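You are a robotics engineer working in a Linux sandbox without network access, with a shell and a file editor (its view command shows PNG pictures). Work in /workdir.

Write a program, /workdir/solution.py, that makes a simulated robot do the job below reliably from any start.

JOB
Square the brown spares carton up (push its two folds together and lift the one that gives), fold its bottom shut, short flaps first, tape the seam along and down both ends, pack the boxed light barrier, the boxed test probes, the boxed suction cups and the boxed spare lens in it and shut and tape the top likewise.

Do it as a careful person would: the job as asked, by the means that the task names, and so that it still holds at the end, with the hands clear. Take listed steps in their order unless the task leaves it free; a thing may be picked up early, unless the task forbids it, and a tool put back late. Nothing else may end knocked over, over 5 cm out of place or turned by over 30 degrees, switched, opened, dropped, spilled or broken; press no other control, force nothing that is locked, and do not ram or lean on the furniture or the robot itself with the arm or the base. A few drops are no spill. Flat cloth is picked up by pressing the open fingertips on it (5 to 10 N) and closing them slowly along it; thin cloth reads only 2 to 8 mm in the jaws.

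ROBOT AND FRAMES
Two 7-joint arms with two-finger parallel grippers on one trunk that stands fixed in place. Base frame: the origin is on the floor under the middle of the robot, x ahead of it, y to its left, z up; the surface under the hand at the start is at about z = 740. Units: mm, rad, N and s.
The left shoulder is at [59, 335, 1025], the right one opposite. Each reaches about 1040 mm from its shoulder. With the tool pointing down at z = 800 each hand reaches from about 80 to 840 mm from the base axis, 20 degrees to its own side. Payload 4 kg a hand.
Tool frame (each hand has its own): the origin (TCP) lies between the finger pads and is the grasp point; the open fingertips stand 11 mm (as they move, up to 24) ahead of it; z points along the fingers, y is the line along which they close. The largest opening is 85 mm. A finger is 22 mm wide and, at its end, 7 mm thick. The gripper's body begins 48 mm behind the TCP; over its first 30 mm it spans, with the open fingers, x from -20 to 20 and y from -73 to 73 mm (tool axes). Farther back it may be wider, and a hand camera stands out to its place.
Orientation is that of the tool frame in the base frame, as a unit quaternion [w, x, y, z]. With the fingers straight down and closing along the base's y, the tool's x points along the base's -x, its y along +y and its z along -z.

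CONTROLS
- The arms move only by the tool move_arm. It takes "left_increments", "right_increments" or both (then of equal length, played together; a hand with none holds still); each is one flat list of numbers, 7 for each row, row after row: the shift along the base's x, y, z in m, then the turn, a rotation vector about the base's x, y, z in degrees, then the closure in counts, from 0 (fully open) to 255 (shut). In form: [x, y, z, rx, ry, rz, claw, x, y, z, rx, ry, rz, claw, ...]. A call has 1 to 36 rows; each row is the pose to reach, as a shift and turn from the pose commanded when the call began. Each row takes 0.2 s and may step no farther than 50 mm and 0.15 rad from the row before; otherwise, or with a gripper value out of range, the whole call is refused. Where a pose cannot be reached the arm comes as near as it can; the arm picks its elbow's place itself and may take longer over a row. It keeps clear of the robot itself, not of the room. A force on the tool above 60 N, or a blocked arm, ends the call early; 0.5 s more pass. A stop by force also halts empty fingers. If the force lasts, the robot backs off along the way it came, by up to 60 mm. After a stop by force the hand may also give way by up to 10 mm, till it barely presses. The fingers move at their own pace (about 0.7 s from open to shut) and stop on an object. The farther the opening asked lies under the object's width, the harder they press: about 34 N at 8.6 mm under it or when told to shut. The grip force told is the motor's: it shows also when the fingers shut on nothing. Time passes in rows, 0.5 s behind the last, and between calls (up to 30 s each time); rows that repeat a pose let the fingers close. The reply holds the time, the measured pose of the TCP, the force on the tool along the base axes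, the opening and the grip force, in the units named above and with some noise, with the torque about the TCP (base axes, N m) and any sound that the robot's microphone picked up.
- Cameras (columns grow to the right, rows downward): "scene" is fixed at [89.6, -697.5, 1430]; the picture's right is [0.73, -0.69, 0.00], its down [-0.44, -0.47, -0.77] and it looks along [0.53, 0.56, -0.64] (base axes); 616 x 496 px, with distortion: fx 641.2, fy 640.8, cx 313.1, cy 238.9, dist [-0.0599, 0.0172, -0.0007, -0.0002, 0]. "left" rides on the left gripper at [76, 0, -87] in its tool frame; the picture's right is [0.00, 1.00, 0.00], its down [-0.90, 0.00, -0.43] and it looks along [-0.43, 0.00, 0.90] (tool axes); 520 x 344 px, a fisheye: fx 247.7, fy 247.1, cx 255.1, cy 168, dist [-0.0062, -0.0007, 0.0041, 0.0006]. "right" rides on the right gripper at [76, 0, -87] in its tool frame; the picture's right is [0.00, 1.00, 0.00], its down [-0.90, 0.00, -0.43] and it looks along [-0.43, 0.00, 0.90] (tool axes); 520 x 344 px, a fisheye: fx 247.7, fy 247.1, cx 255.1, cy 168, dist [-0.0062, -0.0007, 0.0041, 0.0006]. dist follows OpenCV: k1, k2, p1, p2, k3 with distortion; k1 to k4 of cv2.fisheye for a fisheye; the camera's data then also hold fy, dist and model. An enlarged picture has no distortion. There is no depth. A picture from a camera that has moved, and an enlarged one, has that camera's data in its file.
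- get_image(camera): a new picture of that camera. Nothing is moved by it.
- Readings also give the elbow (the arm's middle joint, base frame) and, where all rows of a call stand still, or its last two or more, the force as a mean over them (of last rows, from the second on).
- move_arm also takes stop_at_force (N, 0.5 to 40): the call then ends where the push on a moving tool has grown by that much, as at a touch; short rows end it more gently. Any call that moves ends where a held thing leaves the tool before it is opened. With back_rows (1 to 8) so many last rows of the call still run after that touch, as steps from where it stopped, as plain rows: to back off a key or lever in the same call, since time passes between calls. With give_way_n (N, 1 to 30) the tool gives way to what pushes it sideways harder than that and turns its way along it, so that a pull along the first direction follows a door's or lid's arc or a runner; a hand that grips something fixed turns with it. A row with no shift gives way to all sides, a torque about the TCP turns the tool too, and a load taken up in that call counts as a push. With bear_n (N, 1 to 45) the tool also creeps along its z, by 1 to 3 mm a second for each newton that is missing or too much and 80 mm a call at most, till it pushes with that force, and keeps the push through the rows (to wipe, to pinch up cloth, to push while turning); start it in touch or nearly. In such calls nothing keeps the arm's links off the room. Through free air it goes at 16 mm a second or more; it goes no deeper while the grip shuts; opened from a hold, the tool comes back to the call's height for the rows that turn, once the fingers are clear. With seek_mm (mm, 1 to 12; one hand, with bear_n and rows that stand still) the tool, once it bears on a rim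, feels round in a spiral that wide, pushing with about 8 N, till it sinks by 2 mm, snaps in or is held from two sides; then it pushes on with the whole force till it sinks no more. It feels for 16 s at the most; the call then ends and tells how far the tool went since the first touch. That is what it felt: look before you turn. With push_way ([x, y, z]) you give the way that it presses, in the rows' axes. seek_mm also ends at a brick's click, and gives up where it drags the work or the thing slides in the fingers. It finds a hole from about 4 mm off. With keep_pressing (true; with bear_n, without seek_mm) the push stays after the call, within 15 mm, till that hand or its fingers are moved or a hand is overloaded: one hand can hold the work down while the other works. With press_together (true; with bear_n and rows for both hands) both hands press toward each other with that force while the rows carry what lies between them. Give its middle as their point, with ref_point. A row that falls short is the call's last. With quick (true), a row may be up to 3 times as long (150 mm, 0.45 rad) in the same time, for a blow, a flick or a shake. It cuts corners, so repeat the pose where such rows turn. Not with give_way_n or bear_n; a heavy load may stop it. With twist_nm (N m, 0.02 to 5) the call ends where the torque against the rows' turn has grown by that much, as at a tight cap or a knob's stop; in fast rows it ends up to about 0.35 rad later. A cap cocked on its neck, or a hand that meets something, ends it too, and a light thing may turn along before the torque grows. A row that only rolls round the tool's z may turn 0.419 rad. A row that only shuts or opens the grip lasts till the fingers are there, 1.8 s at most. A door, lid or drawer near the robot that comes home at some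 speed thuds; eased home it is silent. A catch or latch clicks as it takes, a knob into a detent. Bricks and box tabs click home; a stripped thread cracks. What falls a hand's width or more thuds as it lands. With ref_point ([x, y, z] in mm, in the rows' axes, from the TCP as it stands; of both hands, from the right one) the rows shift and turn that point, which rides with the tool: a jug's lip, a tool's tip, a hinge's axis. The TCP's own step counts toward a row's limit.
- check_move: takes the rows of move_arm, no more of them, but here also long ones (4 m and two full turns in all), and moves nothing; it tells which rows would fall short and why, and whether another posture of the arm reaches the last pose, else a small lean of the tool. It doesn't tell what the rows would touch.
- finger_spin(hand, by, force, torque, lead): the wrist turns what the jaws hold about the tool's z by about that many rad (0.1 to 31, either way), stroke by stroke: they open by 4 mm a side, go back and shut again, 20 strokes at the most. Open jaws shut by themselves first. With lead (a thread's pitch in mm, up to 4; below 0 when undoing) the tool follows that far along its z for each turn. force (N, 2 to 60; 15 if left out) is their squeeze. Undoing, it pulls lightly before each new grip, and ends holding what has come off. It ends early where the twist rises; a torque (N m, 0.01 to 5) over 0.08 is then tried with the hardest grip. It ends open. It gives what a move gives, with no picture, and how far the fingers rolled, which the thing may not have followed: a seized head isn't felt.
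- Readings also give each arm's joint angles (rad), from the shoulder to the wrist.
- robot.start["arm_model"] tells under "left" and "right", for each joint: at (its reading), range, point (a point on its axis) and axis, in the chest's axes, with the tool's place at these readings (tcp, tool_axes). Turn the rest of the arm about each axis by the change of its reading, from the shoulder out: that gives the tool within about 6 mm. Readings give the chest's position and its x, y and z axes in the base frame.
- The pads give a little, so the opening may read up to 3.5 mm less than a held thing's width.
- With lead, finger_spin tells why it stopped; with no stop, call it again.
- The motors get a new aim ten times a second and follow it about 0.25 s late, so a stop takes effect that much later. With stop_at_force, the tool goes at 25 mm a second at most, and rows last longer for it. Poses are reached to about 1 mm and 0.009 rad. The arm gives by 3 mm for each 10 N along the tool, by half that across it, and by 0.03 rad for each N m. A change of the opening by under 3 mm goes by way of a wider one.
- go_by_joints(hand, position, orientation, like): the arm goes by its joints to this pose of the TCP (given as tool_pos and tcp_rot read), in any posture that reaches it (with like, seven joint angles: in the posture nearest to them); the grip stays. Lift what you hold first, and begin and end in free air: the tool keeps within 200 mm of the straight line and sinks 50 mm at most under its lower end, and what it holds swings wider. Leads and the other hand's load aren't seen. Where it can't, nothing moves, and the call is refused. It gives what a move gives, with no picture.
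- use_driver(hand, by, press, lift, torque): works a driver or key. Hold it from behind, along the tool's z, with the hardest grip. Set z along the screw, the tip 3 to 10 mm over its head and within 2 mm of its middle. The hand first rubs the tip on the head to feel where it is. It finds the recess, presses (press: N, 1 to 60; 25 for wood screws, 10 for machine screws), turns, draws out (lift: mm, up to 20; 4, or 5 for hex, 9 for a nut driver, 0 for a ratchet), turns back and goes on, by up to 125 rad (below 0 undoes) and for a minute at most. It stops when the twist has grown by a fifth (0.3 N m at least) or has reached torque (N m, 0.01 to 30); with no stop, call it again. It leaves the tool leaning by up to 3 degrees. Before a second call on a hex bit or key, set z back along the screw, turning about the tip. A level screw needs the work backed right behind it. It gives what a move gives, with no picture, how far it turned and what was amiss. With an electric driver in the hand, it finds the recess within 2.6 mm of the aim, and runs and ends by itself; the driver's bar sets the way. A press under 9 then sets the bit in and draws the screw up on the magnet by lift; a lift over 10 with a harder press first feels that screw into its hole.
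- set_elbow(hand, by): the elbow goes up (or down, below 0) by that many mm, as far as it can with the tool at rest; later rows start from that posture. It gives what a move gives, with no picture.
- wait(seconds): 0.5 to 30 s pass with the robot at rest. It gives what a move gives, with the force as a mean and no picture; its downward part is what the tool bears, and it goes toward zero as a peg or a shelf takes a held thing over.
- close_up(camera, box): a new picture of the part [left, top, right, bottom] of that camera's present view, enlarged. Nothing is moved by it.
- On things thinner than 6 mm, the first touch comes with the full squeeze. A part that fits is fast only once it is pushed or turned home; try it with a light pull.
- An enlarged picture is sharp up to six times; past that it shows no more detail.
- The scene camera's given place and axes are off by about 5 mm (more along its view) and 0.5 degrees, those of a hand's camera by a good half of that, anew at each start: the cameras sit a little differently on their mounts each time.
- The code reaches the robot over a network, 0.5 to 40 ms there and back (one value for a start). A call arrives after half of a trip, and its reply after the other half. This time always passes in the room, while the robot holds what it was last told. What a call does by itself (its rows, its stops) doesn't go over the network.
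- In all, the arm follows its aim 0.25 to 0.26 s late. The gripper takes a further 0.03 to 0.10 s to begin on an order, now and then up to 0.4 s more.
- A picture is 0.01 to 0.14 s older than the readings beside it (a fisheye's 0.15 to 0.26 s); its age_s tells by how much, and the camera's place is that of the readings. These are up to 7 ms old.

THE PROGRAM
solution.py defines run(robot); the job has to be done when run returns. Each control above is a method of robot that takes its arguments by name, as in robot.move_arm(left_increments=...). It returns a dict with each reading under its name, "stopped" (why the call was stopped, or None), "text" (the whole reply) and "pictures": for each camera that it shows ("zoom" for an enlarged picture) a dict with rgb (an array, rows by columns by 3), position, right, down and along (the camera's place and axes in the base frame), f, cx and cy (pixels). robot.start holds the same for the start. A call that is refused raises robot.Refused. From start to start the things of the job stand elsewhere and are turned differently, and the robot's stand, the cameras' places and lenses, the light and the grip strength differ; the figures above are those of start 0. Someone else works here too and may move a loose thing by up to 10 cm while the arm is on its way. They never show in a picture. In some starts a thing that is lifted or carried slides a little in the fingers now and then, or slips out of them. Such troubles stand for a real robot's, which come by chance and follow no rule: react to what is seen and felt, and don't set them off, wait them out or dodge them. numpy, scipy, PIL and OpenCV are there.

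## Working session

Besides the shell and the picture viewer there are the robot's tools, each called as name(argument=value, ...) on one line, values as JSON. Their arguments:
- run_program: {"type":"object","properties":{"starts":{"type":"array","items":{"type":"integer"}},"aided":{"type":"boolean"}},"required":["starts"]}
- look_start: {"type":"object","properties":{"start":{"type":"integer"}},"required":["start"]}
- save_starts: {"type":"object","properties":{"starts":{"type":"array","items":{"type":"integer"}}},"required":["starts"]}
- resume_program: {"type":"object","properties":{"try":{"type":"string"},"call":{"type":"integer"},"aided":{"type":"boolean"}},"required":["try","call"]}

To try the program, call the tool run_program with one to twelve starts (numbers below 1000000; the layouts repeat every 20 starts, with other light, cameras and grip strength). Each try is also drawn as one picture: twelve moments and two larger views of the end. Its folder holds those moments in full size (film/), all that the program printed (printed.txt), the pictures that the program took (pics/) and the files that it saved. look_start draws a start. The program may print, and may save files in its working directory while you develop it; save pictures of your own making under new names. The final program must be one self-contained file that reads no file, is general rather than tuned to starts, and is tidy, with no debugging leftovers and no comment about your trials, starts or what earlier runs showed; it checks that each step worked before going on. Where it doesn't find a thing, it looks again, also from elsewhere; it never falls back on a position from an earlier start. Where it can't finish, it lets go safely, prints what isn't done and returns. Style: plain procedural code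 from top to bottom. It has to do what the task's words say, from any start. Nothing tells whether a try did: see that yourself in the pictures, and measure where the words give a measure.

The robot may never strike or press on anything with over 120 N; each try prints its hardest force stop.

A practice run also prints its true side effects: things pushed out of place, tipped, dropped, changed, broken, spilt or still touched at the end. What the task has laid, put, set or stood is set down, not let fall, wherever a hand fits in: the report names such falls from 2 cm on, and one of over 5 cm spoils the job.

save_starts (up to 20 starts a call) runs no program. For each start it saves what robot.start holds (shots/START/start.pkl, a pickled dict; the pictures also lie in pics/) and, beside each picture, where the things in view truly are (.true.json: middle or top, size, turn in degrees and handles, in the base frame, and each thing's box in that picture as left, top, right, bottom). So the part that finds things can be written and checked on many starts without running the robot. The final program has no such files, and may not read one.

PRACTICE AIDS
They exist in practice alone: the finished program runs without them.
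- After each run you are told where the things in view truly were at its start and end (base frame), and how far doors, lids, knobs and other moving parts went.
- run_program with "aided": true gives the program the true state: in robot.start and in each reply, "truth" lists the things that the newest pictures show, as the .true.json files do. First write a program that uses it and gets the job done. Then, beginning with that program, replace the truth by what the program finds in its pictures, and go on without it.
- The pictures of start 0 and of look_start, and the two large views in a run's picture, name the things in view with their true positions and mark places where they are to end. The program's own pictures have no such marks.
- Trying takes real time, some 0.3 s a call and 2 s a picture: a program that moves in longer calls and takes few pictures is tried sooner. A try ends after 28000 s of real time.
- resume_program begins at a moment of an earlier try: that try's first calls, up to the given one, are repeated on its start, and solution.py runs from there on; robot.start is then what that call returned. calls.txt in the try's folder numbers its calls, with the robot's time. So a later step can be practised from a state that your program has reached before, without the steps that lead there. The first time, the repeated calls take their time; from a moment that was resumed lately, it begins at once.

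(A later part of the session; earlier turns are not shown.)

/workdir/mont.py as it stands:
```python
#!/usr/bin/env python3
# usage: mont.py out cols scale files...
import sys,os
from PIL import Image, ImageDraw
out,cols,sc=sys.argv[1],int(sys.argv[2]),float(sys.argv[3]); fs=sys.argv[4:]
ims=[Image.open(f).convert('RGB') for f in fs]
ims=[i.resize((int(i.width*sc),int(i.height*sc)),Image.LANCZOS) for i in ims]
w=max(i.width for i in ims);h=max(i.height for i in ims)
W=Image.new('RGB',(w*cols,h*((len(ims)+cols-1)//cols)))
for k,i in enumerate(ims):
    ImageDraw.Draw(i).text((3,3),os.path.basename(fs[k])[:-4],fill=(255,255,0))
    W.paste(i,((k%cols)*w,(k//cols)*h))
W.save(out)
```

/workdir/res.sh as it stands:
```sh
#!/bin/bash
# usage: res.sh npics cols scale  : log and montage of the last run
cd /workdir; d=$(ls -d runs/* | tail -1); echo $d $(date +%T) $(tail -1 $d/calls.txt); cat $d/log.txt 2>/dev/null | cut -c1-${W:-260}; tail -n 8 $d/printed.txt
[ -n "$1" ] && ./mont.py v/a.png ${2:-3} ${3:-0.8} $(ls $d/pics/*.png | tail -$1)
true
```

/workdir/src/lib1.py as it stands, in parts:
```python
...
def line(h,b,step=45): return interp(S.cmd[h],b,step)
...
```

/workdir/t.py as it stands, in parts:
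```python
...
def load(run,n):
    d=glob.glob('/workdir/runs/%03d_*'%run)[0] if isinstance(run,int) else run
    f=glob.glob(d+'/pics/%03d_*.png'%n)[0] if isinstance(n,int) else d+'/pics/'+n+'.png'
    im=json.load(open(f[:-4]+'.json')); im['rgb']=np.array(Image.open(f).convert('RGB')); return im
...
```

```bash
cd /workdir; ./res.sh 9 3 0.75 | sed 's/bt=.*FL/FL/'
```

```text
runs/033_start4 05:00:19 134 189.7 s close_up
resync left [ 2.9  0.8 -2.7]
resync right [-0.3 -0.5 14.7]
start t 154.4 [354.0, -180.0, 861.0] -80.0 90 bb=89.5 FL [-2.3  1.  16.2] FR [ 0.2 -0.6 -3.6]
[] [ 1.5 -4.7 -5. ]
   ['heard: rip'] M [-0.57, 0.05, -0.04] w 22.0 q [-1.724, 1.384, -1.888, 2.033, 0.798, 0.778, 2.74]
up t 160.1 [356.0, -180.0, 861.0] -79.0 90 bb=90.1 FL [-1.7  2.5 15.6] FR [-0.3 -2.8 -4.1]
   [] M [0.23, 0.09, 0.01] w 22.0 q [-1.85, 0.192, -2.717, 2.18, 1.14, 0.953, 2.032]
edge t 163.5 [356.0, -180.0, 861.0] -79.0 90 bb=90.2 FL [-1.7  1.  15.9] FR [ 0.1 -0.2 -4.1]
   ['heard: rip'] M [-0.4, 0.01, -0.05] w 22.0 q [-1.597, -0.066, -2.646, 2.096, 1.129, 1.1, 1.93]
-35 t 167.9 [356.0, -180.0, 861.0] -79.0 90 bb=90.3 FL [-2.2  2.1 15. ] FR [-0.2 -0.2  0.5]
   ['heard: rip'] M [0.02, -0.05, 0.05] w 22.0 q [-1.618, 0.419, -2.473, 2.182, 1.107, 0.883, 1.974]
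-5 t 171.2 [357.0, -179.0, 861.0] -79.0 90 bb=90.3 FL [-2.   0.6 14.9] FR [ 0.1 -0.4  6.1]
   ['heard: rip'] M [0.49, 0.04, 0.0] w 22.0 q [-1.625, 0.85, -2.21, 2.269, 1.101, 0.665, 2.049]
22 t 174.3 [357.0, -179.0, 861.0] -79.0 90 bb=90.3 FL [-1.7  0.9 15. ] FR [-0.4 -0.1  1.3]
   [] M [0.09, 0.09, 0.01] w 22.0 q [-1.578, 0.374, -2.515, 2.086, 0.997, 0.904, 1.946]
air t 179.9 [357.0, -179.0, 861.0] -79.0 90 bb=90.3 FL [-2.8  0.9 14.6] FR [-0.3 -0.1 -3.6]
   [] M [-0.09, 0.02, -0.03] w 22.0 q [-1.6, 0.885, -2.211, 2.255, 1.044, 0.635, 2.016]
30 t 182.2 [357.0, -179.0, 861.0] -79.0 90 bb=90.3 FL [-0.3  0.8 15.7] FR [ 1.1  0.1 -3.7]
   [] M [-0.23, 0.05, 0.0] w 22.0 q [-1.606, 1.274, -2.016, 2.285, 1.044, 0.572, 2.138]
50 t 183.8 [357.0, -179.0, 861.0] -79.0 90 bb=90.3 FL [-1.4  0.7 14.4] FR [-0.1 -0.2 -3.6]
   [] M [0.06, 0.03, 0.0] w 22.0 q [-1.635, 1.67, -1.883, 2.262, 1.004, 0.574, 2.265]
70 t 185.4 [358.0, -179.0, 861.0] -79.0 90 bb=90.3 bw=92.8 fb=90.3 ft=-3.9 lb=90 lt=-0 lw=87.2 rb=90 rw=87.2 FL [ 0.4  2.7 15.8] FR [-0.7 -5.8  7.3]
   ['heard: snap'] M [1.38, -0.19, -0.37] w 23.9 q [-1.716, 2.068, -1.719, 2.229, 0.923, 0.559, 2.416]
90 t 187.7 [363.0, -157.0, 860.0] -76.0 90 bb=90.5 bw=92.3 fb=90.3 ft=-10.7 lb=91 lt=-0 lw=87.7 rb=91.6 rw=87.7 FL [-1.5  8.  13.7] FR [  3.3 -18.6  22.1]
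   [] M [-0.36, -0.01, -0.03] w 22.0 q [-1.658, 1.915, -1.784, 2.25, 0.894, 0.539, 2.327]
off t 189.6 [359.0, -159.0, 861.0] -76.0 90 bb=90.4 bw=92.3 fb=90.3 ft=-6.3 lb=90.7 lt=-0 lw=87.7 rb=91.4 rw=87.7 FL [-2.6  5.1 15.8] FR [-1.2  0.6 -3.8]
```

View /workdir/v/a.png

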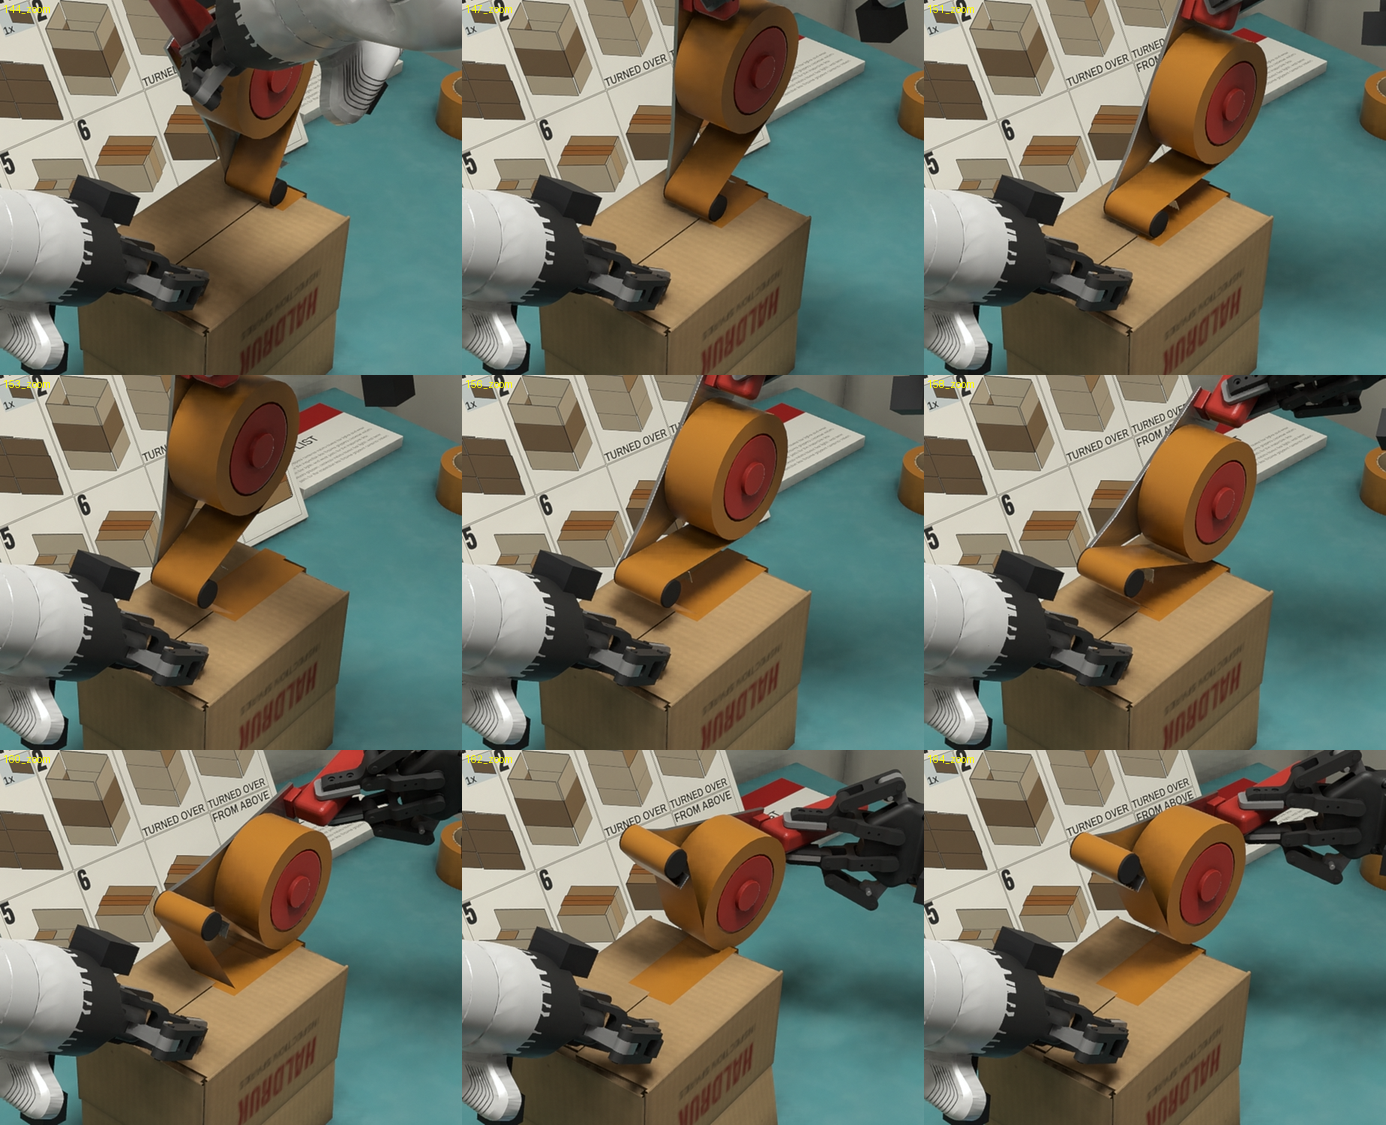

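```bash
cd /workdir
cat > /tmp/lay.py <<'E'
import json,glob,numpy as np,cv2
tiles=[]
for s in range(20):
    th={}
    for f in glob.glob(f'/workdir/shots/{s}/**/*.true.json',recursive=True):
        for t in json.load(open(f))['things']:
            k=t['name']+(str(np.round(A:=np.array(t.get('centre',[0,0,0]))/30)) if 'roll' in t['name'] else '')
            th[k]=t
    im=np.full((200,330,3),255,np.uint8)
    P=lambda x,y:(int((450-y)/4),int((900-x)/4))
    for v in (-200,0): cv2.line(im,P(100,v),P(900,v),(200,200,200))
    for v in (400,600): cv2.line(im,P(v,450),P(v,-900),(200,200,200))
    ymin=1e9
    for k,t in th.items():
        if 'size' not in t or 'centre' not in t or 'yaw' not in t: continue
        c=np.array(t['centre'][:2]); a=np.radians(t['yaw']); e=np.array([np.cos(a),np.sin(a)]); n=np.array([-e[1],e[0]]); L,W=t['size'][:2]
        if k=='brown spares carton': c=c+e*70; L,W=340,244
        pts=[c+e*L/2*i+n*W/2*j for i,j in((1,1),(1,-1),(-1,-1),(-1,1))]
        col=(255,0,0) if 'boxed' in k else (0,100,180) if 'carton' in k else (0,0,255) if 'gun' in k else (0,0,0)
        cv2.polylines(im,[np.array([P(*p) for p in pts])],True,col)
    cv2.putText(im,str(s),(2,14),0,0.5,(0,0,0)); cv2.rectangle(im,(0,0),(329,199),(0,0,0)); tiles.append(im)
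cv2.imwrite('/workdir/v/a.png',np.vstack([np.hstack(tiles[i:i+4]) for i in range(0,20,4)]))
E
python3 /tmp/lay.py
```

```text
(no output)
```

View /workdir/v/a.png

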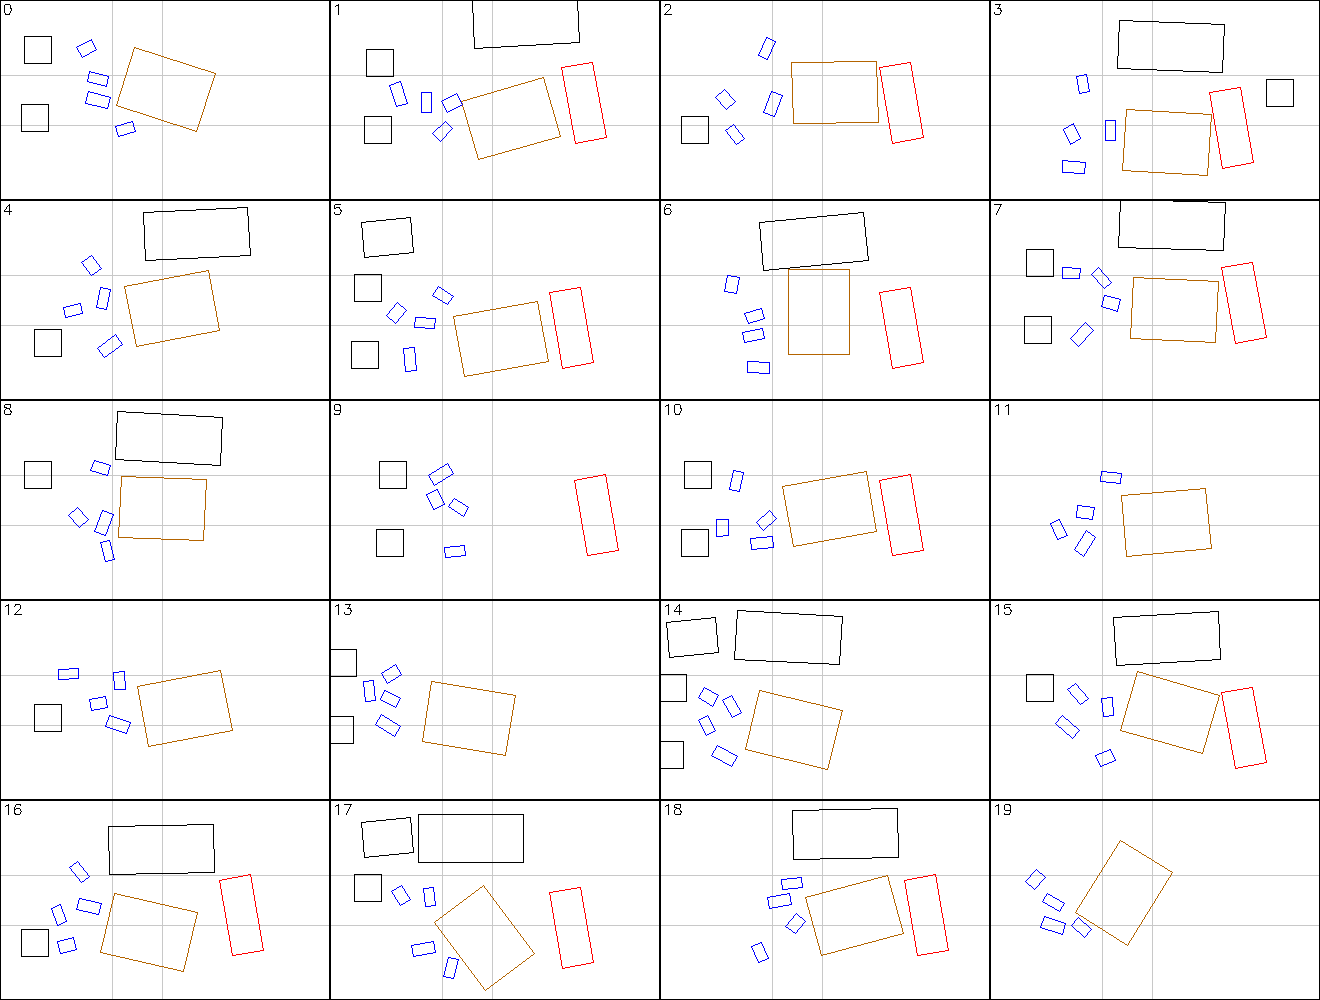

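```bash
cd /workdir && ls && cat mk.sh res.sh && cat src/dev0.py
```

```text
__pycache__
mk.sh
mont.py
pics
res.sh
runs
shots
solution.py
src
start0
t.py
v
#!/bin/bash
# usage: mk.sh file...   -> concatenates into solution.py
cd /workdir/src; cat "$@" > ../solution.py; python3 -m py_compile ../solution.py
#!/bin/bash
# usage: res.sh npics cols scale  : log and montage of the last run
cd /workdir; d=$(ls -d runs/* | tail -1); echo $d $(date +%T) $(tail -1 $d/calls.txt); cat $d/log.txt 2>/dev/null | cut -c1-${W:-260}; tail -n 8 $d/printed.txt
[ -n "$1" ] && ./mont.py v/a.png ${2:-3} ${3:-0.8} $(ls $d/pics/*.png | tail -$1)
true
import numpy as np, pickle
from scipy.spatial.transform import Rotation as Rot
np.set_printoptions(precision=1, suppress=True, linewidth=200)
A = lambda *a: np.array(a, float)
def unit(v): v=np.asarray(v,float); return v/np.linalg.norm(v)
def quat2R(q): return Rot.from_quat([q[1],q[2],q[3],q[0]]).as_matrix()
def R2quat(R):
    q=Rot.from_matrix(R).as_quat(); return [float(q[3]),float(q[0]),float(q[1]),float(q[2])]
def rot(axis,deg): return Rot.from_rotvec(unit(axis)*np.radians(deg)).as_matrix()
def frame(z,y):
    z=unit(z); y=np.asarray(y,float); y=unit(y-z*(y@z)); return np.c_[np.cross(y,z),y,z]
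def frame_x(z,x):
    z=unit(z); x=np.asarray(x,float); x=unit(x-z*(x@z)); return np.c_[x,np.cross(z,x),z]
DOWN=frame([0,0,-1],[0,1,0])
X,Y,Z=np.eye(3)
class S: pass
import builtins,time
_log=open('log.txt','w')
def print(*a): builtins.print(*a,file=_log,flush=True)
def tr(name):
    for t in S.truth or []:
        if t['name']==name or t['name']=='brown spares carton '+name: return t
def state(tag,cam='scene',box=None):
    pic(cam,box); c=tr('brown spares carton') or {}
    ab=lambda n:''.join(w[0] for w in n[20:].replace(' flap','').split())
    print(tag,'t',S.r['clock'],c.get('centre'),c.get('yaw'),c.get('tilt'),' '.join(sorted('%s=%g'%(ab(t['name']),t['now']) for t in S.truth or [] if 'now' in t)),'FL',force('left'),'FR',force('right'))

class Counted:
    def __init__(s,r): s.r=r; s.Refused=r.Refused
    def __getattr__(s,k):
        def f(**kw):
            S.n+=1
            return getattr(s.r,k)(**kw)
        return f
def mark(name,**extra):
    print('MARK',name,'call',S.n)
    pickle.dump(dict(n=S.n,cmd=S.cmd,claw=S.claw,r={k:v for k,v in S.r.items() if k!='pictures'},extra=extra),open(name+'.pkl','wb'))
def resume(robot,run,name):
    import glob
    d=pickle.load(open(glob.glob('/workdir/runs/%03d_*'%run)[0]+'/'+name+'.pkl','rb'))
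    S.robot=Counted(robot); S.n=d['n']; S.cmd=d['cmd']; S.claw=d['claw']; S.r=d['r']
    old={h:pose(h) for h in S.cmd}; S.r=S.robot.wait(seconds=0.5)
    for h in S.cmd:
        dp=pose(h)[0]-old[h][0]
        if np.abs(dp).max()>2: print('resync',h,dp); S.cmd[h]=(S.cmd[h][0]+dp,pose(h)[1])
    return d['extra']
def init(robot):
    S.robot=Counted(robot); S.n=0; S.r=robot.start; S.cmd={}; S.claw={}
    for h in ('left','right'):
        S.cmd[h]=(np.array(S.r[h+'_tool_pos']),quat2R(S.r[h+'_tcp_rot']))
        w=S.r[h+'_grip_width']
        S.claw[h]=255 if S.r[h+'_gripper_force']>5 else int(np.clip(round((85-w)*3),0,255))
def pose(h): return np.array(S.r[h+'_tool_pos']),quat2R(S.r[h+'_tcp_rot'])
def force(h): return np.array(S.r[h+'_wrist_force'])
def show(tag=''):
    r=S.r
    print(tag,'t',r.get('clock'),'stopped',r['stopped'])
    for h in ('left','right'):
        print('  ',h,r[h+'_tool_pos'],'F',r[h+'_wrist_force'],'M',r[h+'_moment'],'w',r[h+'_grip_width'],r[h+'_gripper_force'],'q',r[h+'_joint angles'])
    for l in r['text'].split('\n'):
        k=l.split(':')[0]
        if not (k.startswith(('left_','right_','chest','clock')) or 'joints allow' in k): print('   >',l)
def interp(a,b,step=45,rstep=0.14,n=None):
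    rv=Rot.from_matrix(b[1]@a[1].T).as_rotvec()
    if n is None: n=int(max(1,np.ceil(np.linalg.norm(b[0]-a[0])/step),np.ceil(np.linalg.norm(rv)/rstep)))
    return [(a[0]+(b[0]-a[0])*k/n,Rot.from_rotvec(rv*k/n).as_matrix()@a[1]) for k in range(1,n+1)]
def play(paths,claws=None,**kw):
    "paths: hand -> list of (p,R) or (p,R,claw)"
    n=max(len(p) for p in paths.values())
    paths={h:list(p)+[p[-1]]*(n-len(p)) for h,p in paths.items()}
    for i in range(0,n,36):
        args={}
        for h,p in paths.items():
            p0,R0=S.cmd[h]; rows=[]
            for w in p[i:i+36]:
                if len(w)>2: S.claw[h]=int(w[2])
                rows+=[*((w[0]-p0)/1000),*np.degrees(Rot.from_matrix(w[1]@R0.T).as_rotvec()),S.claw[h]]
            args[h+'_increments']=[float(v) for v in rows]
        S.r=S.robot.move_arm(**args,**kw)
        for h,p in paths.items():
            w=p[min(i+36,n)-1]; S.cmd[h]=(np.array(w[0],float),w[1])
            if S.r['stopped'] or kw.get('bear_n') or kw.get('give_way_n'):
                S.cmd[h]=pose(h)
        if S.r['stopped'] and 'held thing left' in S.r['stopped'] and getattr(S,'loose',True):
            k=i+int(S.r['stopped'].split('row ')[1].split()[0].rstrip(':'))-1; print('  (left the tool)',S.r['clock'])
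            rest={}
            for h,p in paths.items(): rest[h]=interp(S.cmd[h],p[k])+list(p[k+1:])
            m=max(len(p) for p in rest.values())
            return play({h:[p[0]]*(m-len(p))+p for h,p in rest.items()},**kw)
        if S.r['stopped']:
            if 'as much as was asked' not in S.r['stopped']: show('STOP')
            break
        for l in S.r['text'].split('\n'):
            if 'out of reach' in l or 'short' in l:
                print('   !',l)
                for h in paths: S.cmd[h]=pose(h)
    return S.r
def go(h,p=None,R=None,claw=None,step=45,rstep=0.14,**kw):
    a=S.cmd[h]; b=(a[0] if p is None else np.array(p,float),a[1] if R is None else R)
    if claw is not None: S.claw[h]=claw
    return play({h:interp(a,b,step,rstep)},**kw)
def go2(l,r,step=45,rstep=0.14,**kw):
    n=max(len(interp(S.cmd['left'],l,step,rstep)),len(interp(S.cmd['right'],r,step,rstep)))
    return play({'left':interp(S.cmd['left'],l,n=n),'right':interp(S.cmd['right'],r,n=n)},**kw)
def grip(h,claw,**kw):
    S.claw[h]=claw
    return play({h:[S.cmd[h]]},**kw)
def joints(h,p,R,like=None):
    kw={} if like is None else {'like':[float(v) for v in like]}
    S.r=S.robot.go_by_joints(hand=h,position=[float(v) for v in p],orientation=R2quat(R),**kw)
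    S.cmd[h]=(np.array(p,float),R)
    return S.r
CAMP=A(76,0,-87); CAMR=np.c_[A(0,1,0),A(-.9022,0,-.4313),A(-.4313,0,.9022)]
def campose(eye,at,right):
    al=unit(np.array(at,float)-eye); right=np.array(right,float); rt=unit(right-al*(right@al))
    R=np.c_[rt,np.cross(al,rt),al]@CAMR.T
    return np.array(eye,float)-R@CAMP,R
def pic(cam,box=None):
    r=S.robot.get_image(camera=cam) if box is None else S.robot.close_up(camera=cam,box=[int(np.clip(v,0,m)) for v,m in zip(box,(616,496)*2 if cam=='scene' else (520,344)*2)])
    S.truth=r.get('truth')
    return list(r['pictures'].values())[0]
def truth(*keys):
    for t in S.truth or []:
        if any(k in t['name'] for k in keys): print('    T',{k:v for k,v in t.items() if k not in('moves','shut_open')})

def spin(h,R,p=None):
    "turn to R, choosing the way round joint 7 that stays inside its range"
    p0,R0=S.cmd[h]; p=p0 if p is None else np.array(p,float); q=Q(h); sg=1 if h=='left' else -1
    z0,z1=R0[:,2],R[:,2]; ax=np.cross(z0,z1); ang=np.arctan2(np.linalg.norm(ax),z0@z1)
    Rs=R0 if ang<1e-6 else rodr(unit(ax),ang)@R0
    for w in interp((p0,R0),(p,Rs)):
        q7=q[6]; q[6]=0; q,_=ik(h,q,w[0],w[1]@rodr(Z,-sg*q7)); q[6]+=q7
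    d=np.arctan2(R[:,0]@Rs[:,1],R[:,0]@Rs[:,0])
    d=sg*((q[6]+sg*d+np.pi)%(2*np.pi)-np.pi-q[6])
    if abs(d)>0.3:
        n=int(np.ceil(abs(d)/0.4)); play({h:[(p0,R0@rodr(Z,d*k/n)) for k in range(1,n+1)]})
    return go(h,p,R)

def elbow(h,by=400):
    t=S.r['clock']; S.r=S.robot.set_elbow(hand=h,by=by); S.cmd[h]=pose(h) if 'out of reach' in S.r['text'] else S.cmd[h]; print('elbow',h,S.r[h+'_joint angles'],S.r[h+'_elbow'],'dt %.1f'%(S.r['clock']-t),[l for l in S.r['text'].split('\n') if 'elbow ' in l and '_elbow' not in l])
```

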